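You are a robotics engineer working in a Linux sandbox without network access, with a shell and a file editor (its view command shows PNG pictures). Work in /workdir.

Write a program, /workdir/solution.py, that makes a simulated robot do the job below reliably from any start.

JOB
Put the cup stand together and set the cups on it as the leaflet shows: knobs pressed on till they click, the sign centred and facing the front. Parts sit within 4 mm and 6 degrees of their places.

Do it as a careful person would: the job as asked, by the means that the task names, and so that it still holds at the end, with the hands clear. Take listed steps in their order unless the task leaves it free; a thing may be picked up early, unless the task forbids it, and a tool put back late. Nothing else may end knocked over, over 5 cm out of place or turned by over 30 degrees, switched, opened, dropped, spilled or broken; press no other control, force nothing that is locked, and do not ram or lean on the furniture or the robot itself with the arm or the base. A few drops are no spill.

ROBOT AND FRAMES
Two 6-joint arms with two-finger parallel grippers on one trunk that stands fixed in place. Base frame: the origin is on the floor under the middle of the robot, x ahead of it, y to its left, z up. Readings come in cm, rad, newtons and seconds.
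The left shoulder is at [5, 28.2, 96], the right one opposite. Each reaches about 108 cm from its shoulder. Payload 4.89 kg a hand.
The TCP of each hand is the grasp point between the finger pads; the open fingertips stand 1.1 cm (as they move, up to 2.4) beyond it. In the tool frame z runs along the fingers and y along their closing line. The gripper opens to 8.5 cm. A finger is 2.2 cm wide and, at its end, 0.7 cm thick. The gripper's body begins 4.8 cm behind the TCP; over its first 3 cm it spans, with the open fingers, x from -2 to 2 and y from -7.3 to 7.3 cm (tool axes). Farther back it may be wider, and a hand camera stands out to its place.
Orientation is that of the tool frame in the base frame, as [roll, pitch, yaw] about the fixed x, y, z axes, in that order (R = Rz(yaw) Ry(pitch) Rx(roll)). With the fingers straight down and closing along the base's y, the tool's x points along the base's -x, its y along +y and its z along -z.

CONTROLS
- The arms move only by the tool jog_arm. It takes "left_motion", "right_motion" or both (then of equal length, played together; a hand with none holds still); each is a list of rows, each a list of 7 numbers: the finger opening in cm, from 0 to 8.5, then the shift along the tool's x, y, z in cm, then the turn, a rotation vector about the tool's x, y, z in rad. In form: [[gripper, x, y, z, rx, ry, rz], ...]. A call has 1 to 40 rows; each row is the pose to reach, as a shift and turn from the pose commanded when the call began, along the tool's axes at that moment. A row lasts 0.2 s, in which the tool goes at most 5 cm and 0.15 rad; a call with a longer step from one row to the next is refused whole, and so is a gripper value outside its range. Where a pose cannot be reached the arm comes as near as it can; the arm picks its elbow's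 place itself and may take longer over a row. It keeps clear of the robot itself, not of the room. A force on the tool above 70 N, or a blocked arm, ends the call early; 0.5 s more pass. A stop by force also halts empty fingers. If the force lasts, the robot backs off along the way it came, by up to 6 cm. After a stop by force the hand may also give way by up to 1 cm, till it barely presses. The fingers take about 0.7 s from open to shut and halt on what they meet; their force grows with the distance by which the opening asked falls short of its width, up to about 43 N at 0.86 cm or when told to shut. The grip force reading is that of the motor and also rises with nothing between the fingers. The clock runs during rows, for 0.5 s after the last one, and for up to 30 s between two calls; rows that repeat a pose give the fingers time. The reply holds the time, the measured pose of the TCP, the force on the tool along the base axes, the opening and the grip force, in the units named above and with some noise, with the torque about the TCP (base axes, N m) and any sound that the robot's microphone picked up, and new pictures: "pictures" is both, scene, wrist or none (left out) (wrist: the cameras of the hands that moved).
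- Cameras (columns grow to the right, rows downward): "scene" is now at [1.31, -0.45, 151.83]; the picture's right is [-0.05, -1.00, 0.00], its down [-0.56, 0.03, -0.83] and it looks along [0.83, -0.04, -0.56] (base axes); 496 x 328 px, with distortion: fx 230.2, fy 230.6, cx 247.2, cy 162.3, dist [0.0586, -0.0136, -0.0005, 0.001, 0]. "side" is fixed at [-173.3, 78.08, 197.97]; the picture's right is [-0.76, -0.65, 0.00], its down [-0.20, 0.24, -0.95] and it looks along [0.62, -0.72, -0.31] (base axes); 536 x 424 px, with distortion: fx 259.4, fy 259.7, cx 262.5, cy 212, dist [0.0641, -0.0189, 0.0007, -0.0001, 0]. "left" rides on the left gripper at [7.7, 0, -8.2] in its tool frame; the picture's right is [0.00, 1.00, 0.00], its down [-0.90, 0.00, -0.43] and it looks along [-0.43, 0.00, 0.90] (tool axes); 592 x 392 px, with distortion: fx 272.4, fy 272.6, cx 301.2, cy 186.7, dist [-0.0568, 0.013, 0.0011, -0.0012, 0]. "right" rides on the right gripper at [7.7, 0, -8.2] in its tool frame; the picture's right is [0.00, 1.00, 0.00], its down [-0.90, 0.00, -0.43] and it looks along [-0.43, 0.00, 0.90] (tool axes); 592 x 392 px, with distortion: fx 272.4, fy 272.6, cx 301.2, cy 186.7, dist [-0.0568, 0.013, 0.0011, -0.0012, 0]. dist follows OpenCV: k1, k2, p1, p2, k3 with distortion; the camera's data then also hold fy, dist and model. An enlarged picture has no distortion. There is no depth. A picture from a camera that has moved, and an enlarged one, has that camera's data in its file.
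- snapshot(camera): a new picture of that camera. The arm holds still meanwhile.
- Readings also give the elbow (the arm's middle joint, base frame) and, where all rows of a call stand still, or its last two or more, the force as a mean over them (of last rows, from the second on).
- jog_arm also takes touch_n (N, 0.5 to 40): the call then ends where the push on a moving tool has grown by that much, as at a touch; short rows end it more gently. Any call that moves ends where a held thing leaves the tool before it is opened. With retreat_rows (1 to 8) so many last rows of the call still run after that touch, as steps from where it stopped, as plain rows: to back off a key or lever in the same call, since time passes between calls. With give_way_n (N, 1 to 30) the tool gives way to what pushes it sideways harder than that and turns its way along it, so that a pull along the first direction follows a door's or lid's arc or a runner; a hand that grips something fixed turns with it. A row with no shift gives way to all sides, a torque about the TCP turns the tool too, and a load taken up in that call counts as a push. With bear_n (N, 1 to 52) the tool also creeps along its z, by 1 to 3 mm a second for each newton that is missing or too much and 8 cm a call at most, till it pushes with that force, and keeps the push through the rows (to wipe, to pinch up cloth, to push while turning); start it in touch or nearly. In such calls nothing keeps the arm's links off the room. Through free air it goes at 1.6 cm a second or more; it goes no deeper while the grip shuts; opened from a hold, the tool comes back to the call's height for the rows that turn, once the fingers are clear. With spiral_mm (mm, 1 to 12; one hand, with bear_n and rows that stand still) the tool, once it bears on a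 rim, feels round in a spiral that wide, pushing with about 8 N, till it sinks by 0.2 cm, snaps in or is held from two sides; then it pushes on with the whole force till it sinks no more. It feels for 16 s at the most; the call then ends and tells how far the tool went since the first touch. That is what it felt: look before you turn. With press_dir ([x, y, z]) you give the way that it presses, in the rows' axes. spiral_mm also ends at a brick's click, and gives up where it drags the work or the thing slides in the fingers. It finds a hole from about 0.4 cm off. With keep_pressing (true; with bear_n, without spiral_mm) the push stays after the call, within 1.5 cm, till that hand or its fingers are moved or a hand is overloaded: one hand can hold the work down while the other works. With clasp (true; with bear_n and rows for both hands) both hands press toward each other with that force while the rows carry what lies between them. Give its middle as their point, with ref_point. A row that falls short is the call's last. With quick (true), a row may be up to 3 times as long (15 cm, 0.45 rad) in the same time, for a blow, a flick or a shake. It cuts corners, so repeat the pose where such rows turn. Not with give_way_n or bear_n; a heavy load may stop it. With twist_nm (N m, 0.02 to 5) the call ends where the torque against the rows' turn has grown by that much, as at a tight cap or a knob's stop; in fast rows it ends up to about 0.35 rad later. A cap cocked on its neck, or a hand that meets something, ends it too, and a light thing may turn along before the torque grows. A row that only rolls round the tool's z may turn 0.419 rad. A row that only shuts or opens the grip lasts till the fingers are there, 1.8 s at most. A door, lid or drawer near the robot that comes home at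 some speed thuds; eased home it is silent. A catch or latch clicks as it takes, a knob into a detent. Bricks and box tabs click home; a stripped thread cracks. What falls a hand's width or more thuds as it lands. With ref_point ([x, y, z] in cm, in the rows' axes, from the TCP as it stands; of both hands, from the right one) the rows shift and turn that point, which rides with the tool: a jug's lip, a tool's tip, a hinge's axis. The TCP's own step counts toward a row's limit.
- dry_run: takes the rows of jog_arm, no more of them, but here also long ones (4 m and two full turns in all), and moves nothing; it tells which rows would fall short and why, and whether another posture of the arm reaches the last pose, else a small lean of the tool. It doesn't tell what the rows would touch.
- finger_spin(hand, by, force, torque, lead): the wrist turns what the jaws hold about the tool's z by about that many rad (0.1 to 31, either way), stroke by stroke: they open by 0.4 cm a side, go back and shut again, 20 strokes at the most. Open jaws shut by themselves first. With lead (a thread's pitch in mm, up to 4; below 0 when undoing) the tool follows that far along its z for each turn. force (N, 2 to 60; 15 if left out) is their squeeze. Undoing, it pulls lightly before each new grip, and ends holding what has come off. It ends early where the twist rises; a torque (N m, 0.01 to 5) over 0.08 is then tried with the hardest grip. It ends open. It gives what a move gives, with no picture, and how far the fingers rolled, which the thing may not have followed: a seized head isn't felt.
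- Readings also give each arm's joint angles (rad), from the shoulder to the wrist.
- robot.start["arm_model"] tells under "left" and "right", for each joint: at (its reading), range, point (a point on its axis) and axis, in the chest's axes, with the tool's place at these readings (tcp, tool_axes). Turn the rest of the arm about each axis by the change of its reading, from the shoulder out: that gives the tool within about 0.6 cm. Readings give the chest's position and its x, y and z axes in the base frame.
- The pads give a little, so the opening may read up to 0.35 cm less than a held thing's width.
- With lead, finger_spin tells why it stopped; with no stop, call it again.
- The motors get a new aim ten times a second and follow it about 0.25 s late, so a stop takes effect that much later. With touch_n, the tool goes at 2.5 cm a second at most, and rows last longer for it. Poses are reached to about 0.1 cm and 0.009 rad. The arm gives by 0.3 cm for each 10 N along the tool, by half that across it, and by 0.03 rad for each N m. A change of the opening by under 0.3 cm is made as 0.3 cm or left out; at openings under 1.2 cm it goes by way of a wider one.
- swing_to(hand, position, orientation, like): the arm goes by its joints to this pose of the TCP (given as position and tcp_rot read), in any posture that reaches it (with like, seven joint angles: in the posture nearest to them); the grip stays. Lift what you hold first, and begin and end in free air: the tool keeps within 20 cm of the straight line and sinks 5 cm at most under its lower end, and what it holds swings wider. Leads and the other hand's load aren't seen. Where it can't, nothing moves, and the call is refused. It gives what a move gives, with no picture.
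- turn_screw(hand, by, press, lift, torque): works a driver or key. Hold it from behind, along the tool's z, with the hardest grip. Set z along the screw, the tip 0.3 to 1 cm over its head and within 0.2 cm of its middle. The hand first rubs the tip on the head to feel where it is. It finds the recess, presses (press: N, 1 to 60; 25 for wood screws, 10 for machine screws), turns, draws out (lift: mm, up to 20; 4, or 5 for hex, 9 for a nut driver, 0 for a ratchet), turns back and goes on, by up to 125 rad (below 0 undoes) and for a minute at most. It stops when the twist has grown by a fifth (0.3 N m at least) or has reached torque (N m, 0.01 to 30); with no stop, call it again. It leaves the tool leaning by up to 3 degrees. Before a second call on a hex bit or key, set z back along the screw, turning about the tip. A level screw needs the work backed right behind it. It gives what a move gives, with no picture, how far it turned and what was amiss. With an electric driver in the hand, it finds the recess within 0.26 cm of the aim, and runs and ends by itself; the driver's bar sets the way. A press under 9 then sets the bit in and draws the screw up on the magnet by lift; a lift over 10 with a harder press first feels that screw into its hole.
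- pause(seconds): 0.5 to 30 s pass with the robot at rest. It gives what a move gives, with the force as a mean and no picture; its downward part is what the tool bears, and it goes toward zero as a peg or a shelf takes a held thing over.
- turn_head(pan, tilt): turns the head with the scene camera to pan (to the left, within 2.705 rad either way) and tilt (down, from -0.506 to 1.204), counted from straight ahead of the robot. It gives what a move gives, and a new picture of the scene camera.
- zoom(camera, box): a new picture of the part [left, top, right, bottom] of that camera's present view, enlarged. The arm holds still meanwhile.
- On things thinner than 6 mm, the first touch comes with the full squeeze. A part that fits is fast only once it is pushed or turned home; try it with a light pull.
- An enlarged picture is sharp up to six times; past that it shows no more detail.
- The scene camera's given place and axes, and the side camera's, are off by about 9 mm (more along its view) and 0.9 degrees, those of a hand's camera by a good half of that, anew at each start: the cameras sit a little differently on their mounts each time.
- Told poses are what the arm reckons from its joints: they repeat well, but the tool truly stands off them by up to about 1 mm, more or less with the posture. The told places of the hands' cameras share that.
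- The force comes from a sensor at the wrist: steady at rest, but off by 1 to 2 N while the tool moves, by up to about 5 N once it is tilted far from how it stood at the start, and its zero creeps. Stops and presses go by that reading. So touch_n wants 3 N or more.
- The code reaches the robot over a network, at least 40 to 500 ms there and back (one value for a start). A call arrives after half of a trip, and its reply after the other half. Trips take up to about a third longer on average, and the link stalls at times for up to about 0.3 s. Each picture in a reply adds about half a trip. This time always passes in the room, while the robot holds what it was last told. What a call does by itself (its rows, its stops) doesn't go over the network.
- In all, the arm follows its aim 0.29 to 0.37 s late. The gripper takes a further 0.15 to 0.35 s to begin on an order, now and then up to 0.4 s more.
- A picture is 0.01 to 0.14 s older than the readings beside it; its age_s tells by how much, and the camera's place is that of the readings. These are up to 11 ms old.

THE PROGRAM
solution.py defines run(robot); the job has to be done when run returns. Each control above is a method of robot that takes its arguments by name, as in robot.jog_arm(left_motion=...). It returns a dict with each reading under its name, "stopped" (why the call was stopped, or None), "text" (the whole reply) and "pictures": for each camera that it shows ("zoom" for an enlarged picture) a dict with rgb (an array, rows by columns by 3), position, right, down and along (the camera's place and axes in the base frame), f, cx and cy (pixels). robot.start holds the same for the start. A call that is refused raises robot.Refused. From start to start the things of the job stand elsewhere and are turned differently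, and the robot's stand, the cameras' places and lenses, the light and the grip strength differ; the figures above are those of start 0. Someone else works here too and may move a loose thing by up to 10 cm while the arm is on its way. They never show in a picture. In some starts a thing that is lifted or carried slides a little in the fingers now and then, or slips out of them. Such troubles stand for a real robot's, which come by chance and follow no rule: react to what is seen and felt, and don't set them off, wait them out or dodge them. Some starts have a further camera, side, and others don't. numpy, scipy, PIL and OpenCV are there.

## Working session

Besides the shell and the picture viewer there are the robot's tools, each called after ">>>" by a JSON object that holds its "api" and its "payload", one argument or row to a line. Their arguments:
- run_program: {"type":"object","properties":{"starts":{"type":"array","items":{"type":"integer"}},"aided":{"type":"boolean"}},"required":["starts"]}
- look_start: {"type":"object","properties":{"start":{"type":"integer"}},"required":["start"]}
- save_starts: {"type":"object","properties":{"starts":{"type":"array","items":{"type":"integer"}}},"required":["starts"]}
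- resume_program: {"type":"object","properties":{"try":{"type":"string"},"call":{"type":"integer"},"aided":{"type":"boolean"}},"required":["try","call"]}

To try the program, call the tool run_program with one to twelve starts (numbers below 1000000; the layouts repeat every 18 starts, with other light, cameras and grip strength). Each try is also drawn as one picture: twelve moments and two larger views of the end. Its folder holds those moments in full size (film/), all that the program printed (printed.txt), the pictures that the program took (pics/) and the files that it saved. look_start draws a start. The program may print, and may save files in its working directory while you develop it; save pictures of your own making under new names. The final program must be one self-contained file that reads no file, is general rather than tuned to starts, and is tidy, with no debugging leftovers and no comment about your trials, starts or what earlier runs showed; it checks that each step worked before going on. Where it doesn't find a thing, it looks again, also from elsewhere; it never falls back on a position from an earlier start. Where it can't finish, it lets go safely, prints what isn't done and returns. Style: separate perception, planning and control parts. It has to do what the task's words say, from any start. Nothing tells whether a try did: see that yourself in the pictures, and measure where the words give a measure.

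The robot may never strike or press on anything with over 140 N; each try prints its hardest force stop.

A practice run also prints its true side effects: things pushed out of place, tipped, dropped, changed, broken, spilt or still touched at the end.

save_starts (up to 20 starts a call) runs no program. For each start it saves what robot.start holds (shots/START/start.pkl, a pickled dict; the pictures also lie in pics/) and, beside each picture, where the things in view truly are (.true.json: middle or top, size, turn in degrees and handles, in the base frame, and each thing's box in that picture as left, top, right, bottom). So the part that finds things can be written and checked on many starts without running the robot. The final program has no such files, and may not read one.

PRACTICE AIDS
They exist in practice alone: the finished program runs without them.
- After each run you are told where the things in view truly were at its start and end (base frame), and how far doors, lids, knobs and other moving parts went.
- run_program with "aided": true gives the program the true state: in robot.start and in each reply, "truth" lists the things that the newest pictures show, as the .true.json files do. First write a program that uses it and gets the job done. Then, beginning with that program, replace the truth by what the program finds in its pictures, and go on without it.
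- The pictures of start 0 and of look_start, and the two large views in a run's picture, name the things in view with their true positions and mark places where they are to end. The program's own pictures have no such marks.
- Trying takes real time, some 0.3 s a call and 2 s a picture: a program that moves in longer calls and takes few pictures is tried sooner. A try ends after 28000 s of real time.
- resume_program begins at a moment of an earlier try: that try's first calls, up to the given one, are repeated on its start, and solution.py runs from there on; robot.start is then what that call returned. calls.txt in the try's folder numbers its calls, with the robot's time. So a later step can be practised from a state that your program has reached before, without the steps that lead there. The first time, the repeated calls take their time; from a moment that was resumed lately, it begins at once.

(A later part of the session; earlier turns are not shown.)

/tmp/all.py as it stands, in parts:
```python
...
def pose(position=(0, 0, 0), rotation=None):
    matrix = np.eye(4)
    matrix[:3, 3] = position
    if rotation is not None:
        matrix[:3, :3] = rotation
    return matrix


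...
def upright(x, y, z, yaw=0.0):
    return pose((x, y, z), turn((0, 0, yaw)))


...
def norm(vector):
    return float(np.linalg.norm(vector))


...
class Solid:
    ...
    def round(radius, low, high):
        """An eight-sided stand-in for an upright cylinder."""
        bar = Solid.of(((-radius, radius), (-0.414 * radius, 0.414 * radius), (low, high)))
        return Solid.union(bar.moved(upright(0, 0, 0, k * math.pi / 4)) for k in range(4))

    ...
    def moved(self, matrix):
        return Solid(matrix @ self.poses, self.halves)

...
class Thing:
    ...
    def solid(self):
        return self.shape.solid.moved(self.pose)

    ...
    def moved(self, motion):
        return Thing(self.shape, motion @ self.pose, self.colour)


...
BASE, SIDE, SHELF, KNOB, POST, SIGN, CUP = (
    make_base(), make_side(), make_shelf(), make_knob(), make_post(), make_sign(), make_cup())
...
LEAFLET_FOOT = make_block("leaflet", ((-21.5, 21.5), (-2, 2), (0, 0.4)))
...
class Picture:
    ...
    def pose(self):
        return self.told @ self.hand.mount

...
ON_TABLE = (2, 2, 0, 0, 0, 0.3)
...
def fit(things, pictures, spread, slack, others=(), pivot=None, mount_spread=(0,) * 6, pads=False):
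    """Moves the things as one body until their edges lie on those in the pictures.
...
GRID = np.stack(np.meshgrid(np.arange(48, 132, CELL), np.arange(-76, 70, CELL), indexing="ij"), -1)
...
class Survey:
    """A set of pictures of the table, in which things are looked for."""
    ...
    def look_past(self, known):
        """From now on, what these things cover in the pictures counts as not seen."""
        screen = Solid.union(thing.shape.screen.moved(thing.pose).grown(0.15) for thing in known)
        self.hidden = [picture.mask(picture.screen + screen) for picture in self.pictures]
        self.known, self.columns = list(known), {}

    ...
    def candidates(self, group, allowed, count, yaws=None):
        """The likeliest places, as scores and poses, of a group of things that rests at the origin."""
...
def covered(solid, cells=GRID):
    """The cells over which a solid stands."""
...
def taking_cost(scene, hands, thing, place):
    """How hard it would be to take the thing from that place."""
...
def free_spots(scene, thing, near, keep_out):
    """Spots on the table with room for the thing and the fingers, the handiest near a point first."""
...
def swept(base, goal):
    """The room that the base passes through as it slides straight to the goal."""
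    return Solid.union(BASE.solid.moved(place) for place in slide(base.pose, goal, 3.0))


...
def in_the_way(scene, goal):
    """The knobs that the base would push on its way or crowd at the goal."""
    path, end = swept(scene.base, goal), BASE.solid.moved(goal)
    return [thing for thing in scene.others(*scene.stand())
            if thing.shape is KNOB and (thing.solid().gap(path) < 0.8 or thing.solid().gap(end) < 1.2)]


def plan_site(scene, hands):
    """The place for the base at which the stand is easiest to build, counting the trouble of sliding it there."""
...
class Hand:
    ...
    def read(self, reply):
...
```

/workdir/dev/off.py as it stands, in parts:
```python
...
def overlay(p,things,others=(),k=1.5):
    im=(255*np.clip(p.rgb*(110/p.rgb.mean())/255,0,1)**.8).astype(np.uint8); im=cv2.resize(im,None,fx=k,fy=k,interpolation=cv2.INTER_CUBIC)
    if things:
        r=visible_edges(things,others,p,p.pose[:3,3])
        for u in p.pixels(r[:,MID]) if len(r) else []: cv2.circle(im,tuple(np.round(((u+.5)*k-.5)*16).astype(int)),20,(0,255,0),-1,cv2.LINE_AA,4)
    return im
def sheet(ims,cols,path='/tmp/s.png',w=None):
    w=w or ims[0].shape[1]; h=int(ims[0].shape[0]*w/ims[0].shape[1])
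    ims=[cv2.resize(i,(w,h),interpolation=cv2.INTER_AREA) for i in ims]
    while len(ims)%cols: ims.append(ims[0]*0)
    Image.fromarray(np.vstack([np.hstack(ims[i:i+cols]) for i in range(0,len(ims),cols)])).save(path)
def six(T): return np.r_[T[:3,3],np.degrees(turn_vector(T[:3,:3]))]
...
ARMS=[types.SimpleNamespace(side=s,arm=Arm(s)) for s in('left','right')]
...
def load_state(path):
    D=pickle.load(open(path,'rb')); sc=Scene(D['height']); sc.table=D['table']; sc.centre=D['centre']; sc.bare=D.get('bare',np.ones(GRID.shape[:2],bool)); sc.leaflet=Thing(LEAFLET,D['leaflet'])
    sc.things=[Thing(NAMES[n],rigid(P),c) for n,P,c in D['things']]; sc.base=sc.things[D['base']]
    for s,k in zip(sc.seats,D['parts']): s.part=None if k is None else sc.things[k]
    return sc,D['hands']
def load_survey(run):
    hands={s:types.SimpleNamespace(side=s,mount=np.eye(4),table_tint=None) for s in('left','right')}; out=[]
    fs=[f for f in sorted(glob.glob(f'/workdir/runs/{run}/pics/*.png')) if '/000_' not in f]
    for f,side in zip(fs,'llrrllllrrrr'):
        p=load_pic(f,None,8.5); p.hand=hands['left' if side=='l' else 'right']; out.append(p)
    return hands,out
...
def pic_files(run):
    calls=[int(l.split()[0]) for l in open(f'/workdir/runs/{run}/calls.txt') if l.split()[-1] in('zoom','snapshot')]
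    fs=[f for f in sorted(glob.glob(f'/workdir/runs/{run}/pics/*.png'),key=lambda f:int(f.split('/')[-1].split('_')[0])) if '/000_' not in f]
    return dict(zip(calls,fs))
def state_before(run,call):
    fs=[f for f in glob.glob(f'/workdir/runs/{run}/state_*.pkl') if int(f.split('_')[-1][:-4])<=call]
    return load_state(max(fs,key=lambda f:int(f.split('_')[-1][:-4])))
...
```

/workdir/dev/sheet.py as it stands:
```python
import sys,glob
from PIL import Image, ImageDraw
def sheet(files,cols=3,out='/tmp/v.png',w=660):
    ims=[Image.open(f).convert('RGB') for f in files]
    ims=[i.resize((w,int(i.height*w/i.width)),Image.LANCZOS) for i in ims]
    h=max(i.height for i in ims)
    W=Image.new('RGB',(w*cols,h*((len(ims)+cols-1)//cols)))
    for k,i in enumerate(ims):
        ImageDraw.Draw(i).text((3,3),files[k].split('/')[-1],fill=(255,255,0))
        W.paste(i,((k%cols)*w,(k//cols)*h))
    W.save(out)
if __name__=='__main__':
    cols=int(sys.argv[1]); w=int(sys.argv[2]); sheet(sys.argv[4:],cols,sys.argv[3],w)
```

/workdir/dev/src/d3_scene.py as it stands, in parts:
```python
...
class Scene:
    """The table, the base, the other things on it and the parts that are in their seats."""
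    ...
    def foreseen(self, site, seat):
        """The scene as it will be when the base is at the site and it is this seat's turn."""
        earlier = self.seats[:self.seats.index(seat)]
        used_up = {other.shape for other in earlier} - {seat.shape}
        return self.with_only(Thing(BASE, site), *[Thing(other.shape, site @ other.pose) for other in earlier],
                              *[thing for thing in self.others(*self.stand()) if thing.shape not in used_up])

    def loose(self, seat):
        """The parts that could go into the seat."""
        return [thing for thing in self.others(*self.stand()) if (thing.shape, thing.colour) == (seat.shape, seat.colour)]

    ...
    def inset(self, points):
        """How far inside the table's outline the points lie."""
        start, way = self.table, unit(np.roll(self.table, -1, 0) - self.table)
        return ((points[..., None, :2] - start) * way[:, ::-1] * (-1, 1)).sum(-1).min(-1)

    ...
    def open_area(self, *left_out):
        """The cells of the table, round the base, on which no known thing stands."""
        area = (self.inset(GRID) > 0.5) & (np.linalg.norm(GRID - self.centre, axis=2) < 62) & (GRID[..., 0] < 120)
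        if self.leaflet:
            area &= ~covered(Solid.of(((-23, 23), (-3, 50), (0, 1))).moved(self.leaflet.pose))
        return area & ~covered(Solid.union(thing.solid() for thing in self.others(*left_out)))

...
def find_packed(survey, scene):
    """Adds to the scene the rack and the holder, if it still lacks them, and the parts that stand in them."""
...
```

```bash
cd /workdir/runs; grep -l "left the tool\|has left the fingers" */dev.log | wc -l; ls -d */ | wc -l; for f in $(grep -l "left the tool\|has left the fingers" */dev.log); do echo -n "$f: "; awk '/^TAKE/{t=$2" "$3} /stopped in row.*left the tool/ && !/SETBACK/{print t, $1, $0}' $f | sed -E 's/ +/ /g; s/ op .*//' | cut -c1-100 | tr '\n' ';'; echo; done; cd 021_start143; f=$(python - <<'E'
exec(open('/workdir/dev/off.py').read())
fs=pic_files('021_start143'); print(' '.join(fs[k] for k in sorted(fs) if 356<=k<=369))
E
); echo $f; python ../../dev/sheet.py 2 800 /tmp/s.png $f
```

```text
10
77
016_start113/dev.log: side right #130 #130 t315 r n15 g0.0 -> [78.84 -2.55 85.64];
016_start120/dev.log: side right #76 #76 t182 r n13 g0.0 -> [83.67 -2.79 85.63];
018_start117/dev.log: side right #133 #133 t330 r n7 g0.0 {'touch_n': 12.5} -> [65.03 -2.7 89.32];
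020_start115/dev.log: shelf left #230 #230 t565 l n37 g0.0 -> [84.42 21.28 91.54];
020_start117/dev.log: shelf left #255 #255 t561 l n7 g0.0 -> [84.35 17.8 78.42];
021_start115/dev.log: shelf left #264 #264 t648 l n7 g0.0 -> [82.76 11.94 78.13];shelf left #295 #295 t728 l n35 g0.0 -> [82.73 11.87 87.82];
021_start130/dev.log: shelf left #243 #243 t613 l n35 g0.0 -> [80.37 14.82 92.45];
021_start134/dev.log: shelf left #237 #237 t540 l n7 g0.0 -> [77.76 25.69 78.17];shelf left #309 #309 t729 l n35 g0.0 -> [77.6 26.01 87.72];
021_start143/dev.log: post right #355 #355 t939 r n20 g0.0 -> [ 82.73 -18.26 108.19];
021_start145/dev.log: shelf left #256 #256 t682 l n40 g0.0 -> [80.89 31.98 92.07];
/workdir/runs/021_start143/pics/406_left.png /workdir/runs/021_start143/pics/408_left.png /workdir/runs/021_start143/pics/412_right.png /workdir/runs/021_start143/pics/414_right.png
```

View /tmp/s.png

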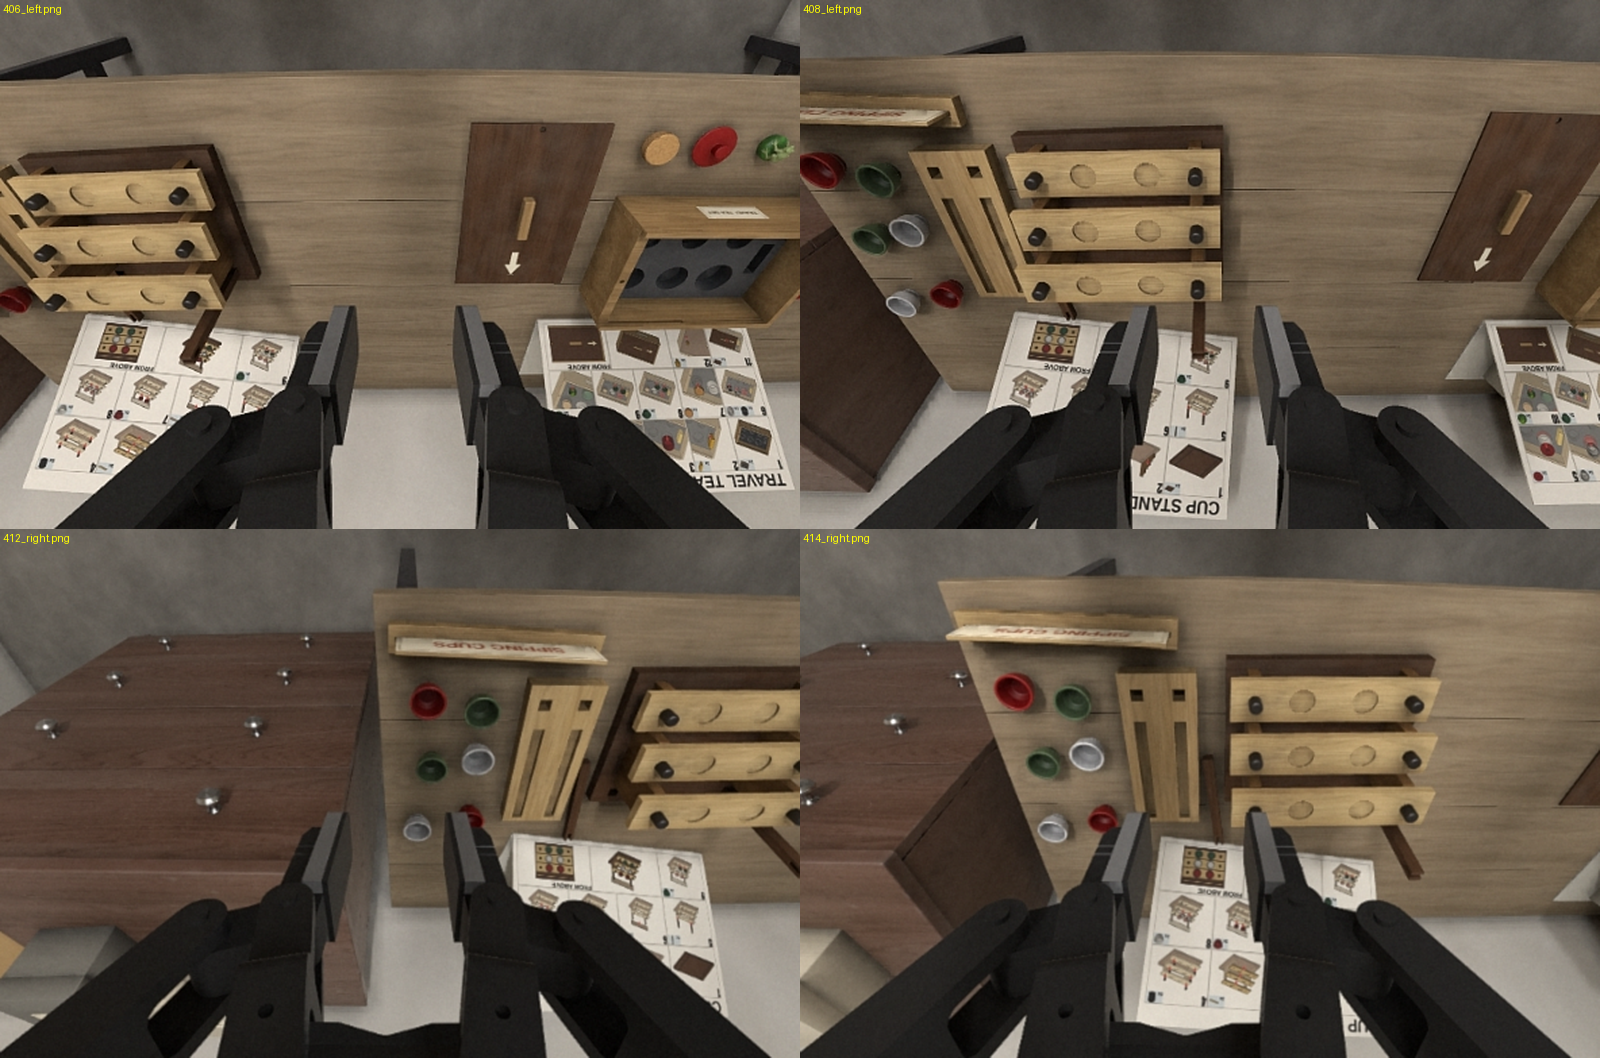

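```bash
cd /workdir/runs; python - <<'E'
import re,glob,collections,numpy as np
tot=collections.Counter(); big=collections.defaultdict(list)
for f in sorted(glob.glob('0[12]*/dev.log')):
    if int(f[:3])<16: continue
    first=False
    for l in open(f):
        if l.startswith('TAKE'): first=True
        m=re.match(r'  f\d+_held(\w+) #(\d+) sup (\S+) n \d+ d \[(.*?)\] (\w+)',l)
        if m and first:
            first=False; d=np.array(m.group(4).split(),float); tot[m.group(1)]+=1
            if np.abs(d[:3]).max()>.35 or np.abs(d[3:]).max()>4 or m.group(5)=='BAD': big[m.group(1)].append((f[:12],int(m.group(2)),d.round(1).tolist(),m.group(5)))
print(tot)
for k,v in big.items():
    print(k,len(v))
    if k in('knob','cup','sign','post'):
        for x in v: print('   ',*x)
E
```

```text
Counter({'knob': 482, 'cup': 217, 'shelf': 123, 'side': 103, 'post': 80, 'sign': 43})
side 9
knob 11
    016_start115 94 [0.0, 0.0, 0.0, 0.0, 0.0, -0.0] BAD
    016_start115 298 [-0.2, -0.0, 0.3, 0.0, -5.8, -0.0] OK
    016_start119 270 [-0.1, -0.0, 0.0, 0.0, -6.0, 0.0] OK
    018_start117 345 [0.0, -0.0, 0.0, 0.0, 0.0, 0.0] BAD
    018_start117 421 [0.0, -0.0, -0.0, -0.0, -12.0, -0.0] OK
    018_start117 456 [0.0, 0.0, 0.0, -0.0, 0.0, 0.0] BAD
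    021_start115 59 [-0.0, 0.0, 0.0, -0.0, 0.0, -0.0] BAD
    021_start115 108 [-0.1, -0.0, 0.4, 0.0, -4.0, 0.0] OK
    021_start130 59 [-0.0, -0.0, 0.4, 0.0, -5.2, 0.0] OK
    021_start134 45 [-0.2, 0.0, -0.5, 0.0, 2.5, -0.0] OK
    021_start144 78 [0.1, 0.0, -0.0, 0.0, -4.8, -0.0] OK
cup 3
    016_start119 407 [-0.0, -0.0, 0.2, -0.0, -13.4, -0.0] OK
    016_start122 400 [0.1, 0.0, -0.4, -0.1, 0.3, 0.0] OK
    018_start120 400 [0.3, 0.0, 0.4, -0.0, -0.0, -0.0] OK
shelf 4
sign 3
    018_start115 386 [0.0, -0.0, 0.6, -0.2, -4.6, 0.1] OK
    018_start115 421 [0.0, -0.0, 0.6, -0.2, -5.0, 0.1] OK
    018_start115 498 [-0.0, -0.0, 1.1, -0.2, -7.4, 0.1] OK
post 2
    018_start125 356 [0.2, 0.0, 1.1, 0.1, -1.1, 0.0] OK
    020_start130 1073 [-0.0, 0.0, 0.0, -0.0, -0.0, -0.0] BAD
```

```bash
cd /workdir/dev; cat t_fallen.py; cat t_plan.py; cat sub.py; cat mk.sh
```

```text
exec(open('/workdir/dev/off.py').read())
rng=np.random.default_rng(int(sys.argv[2]) if len(sys.argv)>2 else 0)
shape=NAMES[sys.argv[1]]; print(len(grips(shape)),'grips')
for run in RUNS16:
  for f in sorted(glob.glob(f'/workdir/runs/{run}/state_*.pkl'),key=lambda f:int(f.split('_')[-1][:-4])):
    sc,_=load_state(f); seat=next(iter(sc.empty_seats()),None)
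    if seat and seat.shape is shape and (shape is not SIDE or sc.stand()!=[sc.base]): break
  for trial in range(3):
    sc,_=load_state(f); seat=sc.empty_seats()[0]
    if shape is SIDE and trial<2:
        s=sc.seats[0]; sc.forget(s.part); seat=s
    th=sc.loose(seat)[0]; a=th.pose[:2,3].copy(); b=sc.place_of(seat)[:2,3]
    for k in range(500):
        xy=a+rng.random()*(b-a)+rng.normal(0,4+k/50,2); lvl=2 if norm(xy-sc.base.pose[:2,3])<6 else 0
        ri=rng.integers(len(FALLEN[shape])); th.pose=upright(*xy,sc.height+lvl,rng.random()*7)@FALLEN[shape][ri]
        if th.solid().gap(Solid.union(o.solid() for o in sc.others(th)))>-0.01 and sc.inset(th.corners()).min()>0 and xy[0]<92: break
    out=[]; t0=time.time(); p0=th.middle().round(); y0=round(math.degrees(math.atan2(th.pose[1,2],th.pose[0,2])))
    for step in range(4):
        t=plan_seat(sc,ARMS,seat,[th]); kind='SEAT'
        if not t: t=plan_stopover(sc,ARMS,th,seat); kind='stop'
        if not t: out.append('NONE'); break
        body=gripper(t.grip.width)+shape.solid.moved(inverse(t.grip.pose)); d=seat.depth if kind=='SEAT' else 0
        r=t.hand.arm.route(shift(z=lift_out(th))@t.start@t.grip.pose,shift(z=d+HOVER)@t.goal@t.grip.pose,body,sc.obstacles(th),2)
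        tl=lambda P:round(math.acos(-(P@t.grip.pose)[2,2]),2)
        out.append(f"{kind} {t.hand.side[0]} c{t.cost:.0f} {tl(t.start)}>{tl(t.goal)} lean{lean_of(t.goal):.1f} {len(r) if r else 'NOROUTE'}")
        th.pose=t.goal
        if kind=='SEAT': break
    print(run[-3:],ri,p0,y0,' | '.join(out),round(time.time()-t0),'s',flush=True)
exec(open('/workdir/dev/off.py').read())
SC=load_scenes()
def tilt(t): return round(math.acos(-t.grip.pose[2,2]),2)
for k,sc in SC.items():
    if len(sys.argv)>1 and k not in sys.argv[1:]: continue
    t0=time.time(); g=plan_site(sc,ARMS); way=in_the_way(sc,g)
    print(k,six(sc.base.pose)[[0,1,5]],'->',six(g)[[0,1,5]],'park',len(way),round(time.time()-t0,1),'s')
    later=sc.foreseen(g,sc.steps[2][-1])
    for th in sorted(sc.loose(sc.steps[2][-1]),key=lambda t:t.pose[0,3]):
        if not(th in way or taking_cost(later,ARMS,th,th.pose)>6): continue
        t=plan_parking(sc,ARMS,th,swept(sc.base,g),later)
        if not t: print('  NO PARK'); continue
        th.pose=t.goal; print(' ',t.goal[:2,3].round(),round(t.cost),end='')
    t=plan_slide(sc,ARMS,g); print('  slide',t and (t.hand.side,t.grip.pose[:2,3],round(t.cost,1)))
    sc.base.pose=g; out=[]
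    for seat in sc.seats:
        t=plan_seat(sc,ARMS,seat,sc.loose(seat))
        if not t:
            t=min(filter(None,[plan_stopover(sc,ARMS,x,seat) for x in sc.loose(seat)]),key=lambda t:t.cost,default=None)
            if not t: out.append(seat.name+' NONE'); continue
            t.thing.pose=t.goal; out.append('STOP'); t=plan_transfer(sc,ARMS,sc.loose(seat),g@seat.pose,seat.depth)
        a=t.hand.arm; body=gripper(t.grip.width)+t.thing.shape.solid.moved(inverse(t.grip.pose))
        r=a.route(shift(z=lift_out(t.thing))@t.start@t.grip.pose,shift(z=seat.depth+HOVER)@t.goal@t.grip.pose,body,sc.obstacles(t.thing),2)
        out.append(f"{seat.shape.name[:3]}{t.hand.side[0].upper()} {t.cost:.0f}/{tilt(t)}/{len(r) if r else 'NOROUTE'}")
        t.thing.pose=t.goal; seat.part=t.thing
    print('  ',' '.join(out),round(time.time()-t0,1),'s')
def sub(p,*pairs):
    p='/workdir/dev/'+p; s=open(p).read()
    for a,b in pairs:
        assert s.count(a)>=1,(p,a)
        s=s.replace(a,b)
    open(p,'w').write(s)
def between(p,a,b,new):
    p='/workdir/dev/'+p; s=open(p).read(); i=s.index(a); j=s.index(b,i) if b else len(s)
    open(p,'w').write(s[:i]+new+s[j:])
#!/bin/bash
cd /workdir
if [ "$1" = final ]; then cat dev/src/*.py > solution.py; else cat dev/src/*.py dev/wrap.py $1 > solution.py; fi
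python -m py_compile solution.py && python -m pyflakes solution.py 2>/dev/null | grep -v "imported but\|redefinition" | head; wc -l solution.py
```

```bash
cd /workdir/dev; cat > /tmp/m1.py <<'E'
exec(open('/workdir/dev/off.py').read())
def plan_map(sc,extra=[],path='/tmp/s.png',k=4,marks=[]):
    im=np.zeros(GRID.shape[:2]+(3,),np.uint8); im[sc.inset(GRID)>0]=(90,60,60); im[sc.bare&(sc.inset(GRID)>0)]=(150,150,150)
    for s in extra: im[covered(s)]=(100,130,200)
    for t in sc.things: im[covered(t.solid())]=(220,180,90) if t.shape is not KNOB else (0,0,0)
    if sc.leaflet: im[covered(LEAFLET_FOOT.solid.moved(sc.leaflet.pose))]=255
    for m in marks: im[np.linalg.norm(GRID-m[:2],axis=2)<.6]=(255,0,0)
    return cv2.resize(im[::-1,::-1],None,fx=k,fy=k,interpolation=cv2.INTER_NEAREST)
if __name__=='__main__' and len(sys.argv)>1:
  ims=[]
  for run,call in (('021_start142',126),('021_start142',130)):
    sc,_=state_before(run,call); site=plan_site(sc,ARMS); later=sc.foreseen(site,sc.steps[2][-1]); print(six(site))
    marks=[]
    for knob in sorted(sc.loose(sc.steps[2][-1]),key=lambda t:t.pose[0,3]):
        c=taking_cost(later,ARMS,knob,knob.pose); w=knob in in_the_way(sc,site); print(knob.pose[:2,3],w,c)
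        if w or c>6:
            marks=list(itertools.islice(free_spots(sc,knob,knob.pose[:2,3],swept(sc.base,site)),40)); print(len(marks),[ (tuple(m[:2].round()),round(taking_cost(later,ARMS,knob,upright(*m)),1)) for m in marks][:12], taking_cost(sc,ARMS,knob,knob.pose))
    ims.append(plan_map(sc,[swept(sc.base,site)],marks=marks,k=3))
  sheet(ims[:1],1)
E
python /tmp/m1.py x; ls /workdir/runs/021_start142/state*
```

```text
[ 78.13  -7.84  72.97   0.     0.   -85.61]
[67.62  4.97] True inf
40 [((np.float64(70.0), np.float64(9.0)), np.float64(0.4)), ((np.float64(69.0), np.float64(12.0)), np.float64(0.1)), ((np.float64(70.0), np.float64(17.0)), np.float64(0.1)), ((np.float64(70.0), np.float64(20.0)), np.float64(0.1)), ((np.float64(70.0), np.float64(23.0)), np.float64(0.1)), ((np.float64(72.0), np.float64(8.0)), np.float64(1.2)), ((np.float64(67.0), np.float64(10.0)), np.float64(0.2)), ((np.float64(67.0), np.float64(15.0)), np.float64(0.1)), ((np.float64(68.0), np.float64(26.0)), np.float64(0.1)), ((np.float64(70.0), np.float64(35.0)), np.float64(0.1)), ((np.float64(72.0), np.float64(36.0)), np.float64(0.1)), ((np.float64(76.0), np.float64(36.0)), np.float64(0.1))] 0.09230686168460518
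[67.62 -5.06] True inf
40 [((np.float64(70.0), np.float64(10.0)), np.float64(0.5)), ((np.float64(69.0), np.float64(13.0)), np.float64(0.1)), ((np.float64(70.0), np.float64(17.0)), np.float64(0.1)), ((np.float64(70.0), np.float64(20.0)), np.float64(0.1)), ((np.float64(70.0), np.float64(23.0)), np.float64(0.1)), ((np.float64(72.0), np.float64(8.0)), np.float64(1.2)), ((np.float64(67.0), np.float64(11.0)), np.float64(0.1)), ((np.float64(67.0), np.float64(15.0)), np.float64(0.1)), ((np.float64(68.0), np.float64(26.0)), np.float64(0.1)), ((np.float64(70.0), np.float64(35.0)), np.float64(0.1)), ((np.float64(67.0), np.float64(-26.0)), np.float64(1.7)), ((np.float64(72.0), np.float64(36.0)), np.float64(0.1))] 0.08953022468019876
[ 70.89 -19.07] True inf
40 [((np.float64(76.0), np.float64(-45.0)), np.float64(1.5)), ((np.float64(67.0), np.float64(-26.0)), np.float64(1.7)), ((np.float64(70.0), np.float64(10.0)), np.float64(0.5)), ((np.float64(69.0), np.float64(13.0)), np.float64(0.1)), ((np.float64(75.0), np.float64(-49.0)), np.float64(0.1)), ((np.float64(70.0), np.float64(17.0)), np.float64(0.1)), ((np.float64(67.0), np.float64(-29.0)), np.float64(0.1)), ((np.float64(76.0), np.float64(-38.0)), inf), ((np.float64(70.0), np.float64(20.0)), np.float64(0.1)), ((np.float64(75.0), np.float64(-41.0)), np.float64(0.2)), ((np.float64(70.0), np.float64(23.0)), np.float64(0.1)), ((np.float64(72.0), np.float64(8.0)), np.float64(1.2))] 0.12250967418669723
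[73.91  4.14] True inf
40 [((np.float64(70.0), np.float64(10.0)), np.float64(0.5)), ((np.float64(69.0), np.float64(13.0)), np.float64(0.1)), ((np.float64(70.0), np.float64(17.0)), np.float64(0.1)), ((np.float64(70.0), np.float64(20.0)), np.float64(0.1)), ((np.float64(70.0), np.float64(23.0)), np.float64(0.1)), ((np.float64(72.0), np.float64(8.0)), np.float64(1.2)), ((np.float64(67.0), np.float64(11.0)), np.float64(0.1)), ((np.float64(68.0), np.float64(26.0)), np.float64(0.1)), ((np.float64(70.0), np.float64(35.0)), np.float64(0.1)), ((np.float64(74.0), np.float64(36.0)), np.float64(0.1)), ((np.float64(67.0), np.float64(15.0)), np.float64(0.1)), ((np.float64(77.0), np.float64(37.0)), np.float64(0.1))] 0.11692525877144211
[74.27 -5.38] True inf
40 [((np.float64(70.0), np.float64(10.0)), np.float64(0.5)), ((np.float64(69.0), np.float64(13.0)), np.float64(0.1)), ((np.float64(70.0), np.float64(17.0)), np.float64(0.1)), ((np.float64(70.0), np.float64(20.0)), np.float64(0.1)), ((np.float64(70.0), np.float64(23.0)), np.float64(0.1)), ((np.float64(72.0), np.float64(8.0)), np.float64(1.2)), ((np.float64(67.0), np.float64(11.0)), np.float64(0.1)), ((np.float64(68.0), np.float64(26.0)), np.float64(0.1)), ((np.float64(70.0), np.float64(35.0)), np.float64(0.1)), ((np.float64(67.0), np.float64(15.0)), np.float64(0.1)), ((np.float64(76.0), np.float64(-45.0)), np.float64(1.5)), ((np.float64(74.0), np.float64(36.0)), np.float64(0.1))] 0.09585101411789941
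[ 89.76 -38.17] False inf
40 [((np.float64(76.0), np.float64(-45.0)), np.float64(1.5)), ((np.float64(75.0), np.float64(-49.0)), np.float64(0.1)), ((np.float64(85.0), np.float64(-45.0)), np.float64(2.9)), ((np.float64(75.0), np.float64(-41.0)), np.float64(0.2)), ((np.float64(75.0), np.float64(-52.0)), np.float64(0.1)), ((np.float64(67.0), np.float64(-26.0)), np.float64(1.0)), ((np.float64(90.0), np.float64(-44.0)), inf), ((np.float64(70.0), np.float64(10.0)), np.float64(0.5)), ((np.float64(67.0), np.float64(-30.0)), np.float64(0.1)), ((np.float64(69.0), np.float64(13.0)), np.float64(0.1)), ((np.float64(70.0), np.float64(17.0)), np.float64(0.1)), ((np.float64(67.0), np.float64(-34.0)), np.float64(0.1))] inf
[ 78.11  -7.83  72.97   0.     0.   -85.58]
[68.75 25.1 ] False 0.08374658473686722
[69.56 17.1 ] False 0.12311182150854005
[69.68  9.22] False 0.4016907696278345
[70.32 35.14] False 0.12840410396088625
[ 74.83 -48.81] False 0.09946898670343635
[ 89.76 -38.17] False inf
40 [((np.float64(76.0), np.float64(-44.0)), np.float64(1.1)), ((np.float64(84.0), np.float64(-44.0)), np.float64(3.5)), ((np.float64(75.0), np.float64(-41.0)), np.float64(0.2)), ((np.float64(67.0), np.float64(-26.0)), np.float64(1.0)), ((np.float64(76.0), np.float64(-53.0)), np.float64(0.8)), ((np.float64(90.0), np.float64(-44.0)), inf), ((np.float64(67.0), np.float64(-30.0)), np.float64(0.1)), ((np.float64(94.0), np.float64(-38.0)), inf), ((np.float64(84.0), np.float64(-53.0)), inf), ((np.float64(94.0), np.float64(-49.0)), np.float64(1.8)), ((np.float64(70.0), np.float64(13.0)), np.float64(0.3)), ((np.float64(97.0), np.float64(-50.0)), np.float64(0.8))] inf
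/workdir/runs/021_start142/state_128.pkl
/workdir/runs/021_start142/state_140.pkl
/workdir/runs/021_start142/state_152.pkl
/workdir/runs/021_start142/state_164.pkl
/workdir/runs/021_start142/state_176.pkl
/workdir/runs/021_start142/state_188.pkl
/workdir/runs/021_start142/state_34.pkl
```

View /tmp/s.png

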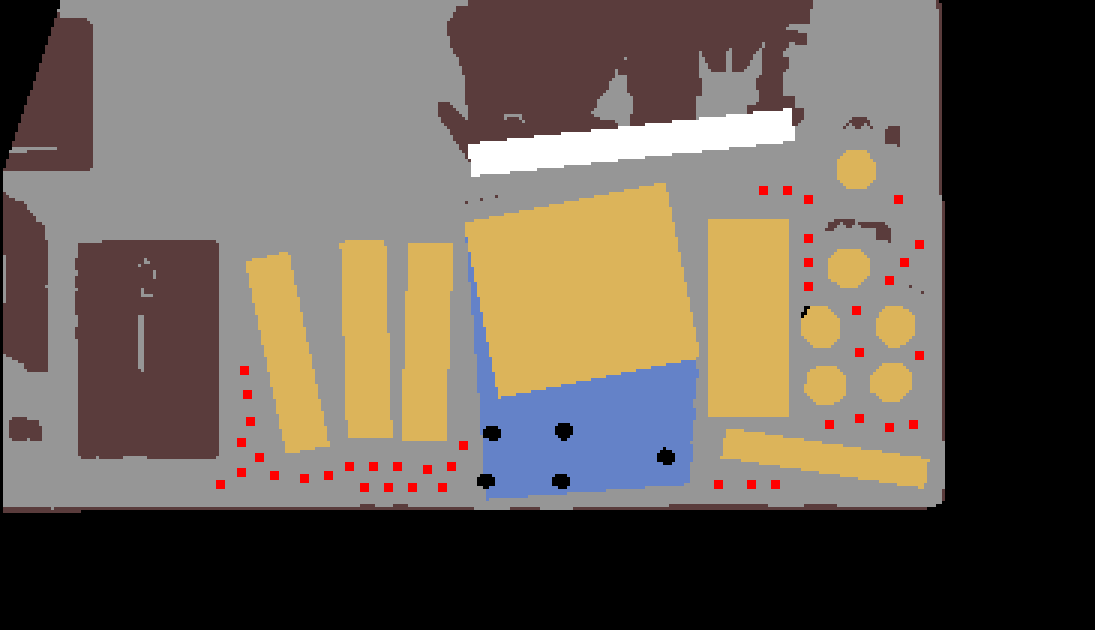

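```bash
cd /workdir/dev; cat > /tmp/v1.py <<'E'
exec(open('/workdir/dev/off.py').read())
def resurvey(run):
    hands,pics=load_survey(run); sc0,H=load_state(min(glob.glob(f'/workdir/runs/{run}/state_*.pkl'),key=lambda f:int(f.split('_')[-1][:-4])))
    for s,h in zip(('left','right'),H): hands[s].mount,hands[s].table_tint=h[0],h[1]
    sc=Scene(sc0.height); sc.table=sc0.table; sc.centre=sc0.centre; sc.base=sc0.base; sc.leaflet=sc0.leaflet; sc.things=[sc.base]
    return sc,Survey(pics[:4],sc.height),sc0
if __name__=='__main__' and len(sys.argv)>1:
    sc,sv,sc0=resurvey(sys.argv[1]); find_packed(sv,sc)
    sv.look_past([t for t in sc.things if t.shape in (SIDE,POST,SIGN)])
    g=[Thing(KNOB,np.eye(4))]
    for score,P in sv.candidates(g,sc.open_area(),10):
        m=fit([g[0].moved(P)],sv.pictures,ON_TABLE,1.0,sv.known); print(round(score,2),P[:2,3],round(m.support,2),round(m.seen))
    sheet([overlay(p,[t for t in sc0.things if t.shape is KNOB]) for p in sv.pictures[1:3]],2)
E
python /tmp/v1.py 021_start142
```

```text
0.4 [ 89.2 -38.4] 0.81 27
0.33 [67.6  5.2] 1.0 88
0.28 [67.6 -5.2] 1.0 96
0.27 [ 70.8 -19.2] 1.0 87
0.26 [74.4 -5.2] 1.0 96
0.26 [74.  4.] 1.0 96
0.26 [ 68.  -11.2] 1.0 96
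0.12 [ 87.2 -36.8] 0.37 24
0.06 [ 85.2 -40. ] 0.45 59
0.04 [108.  -42.8] 0.62 46
```

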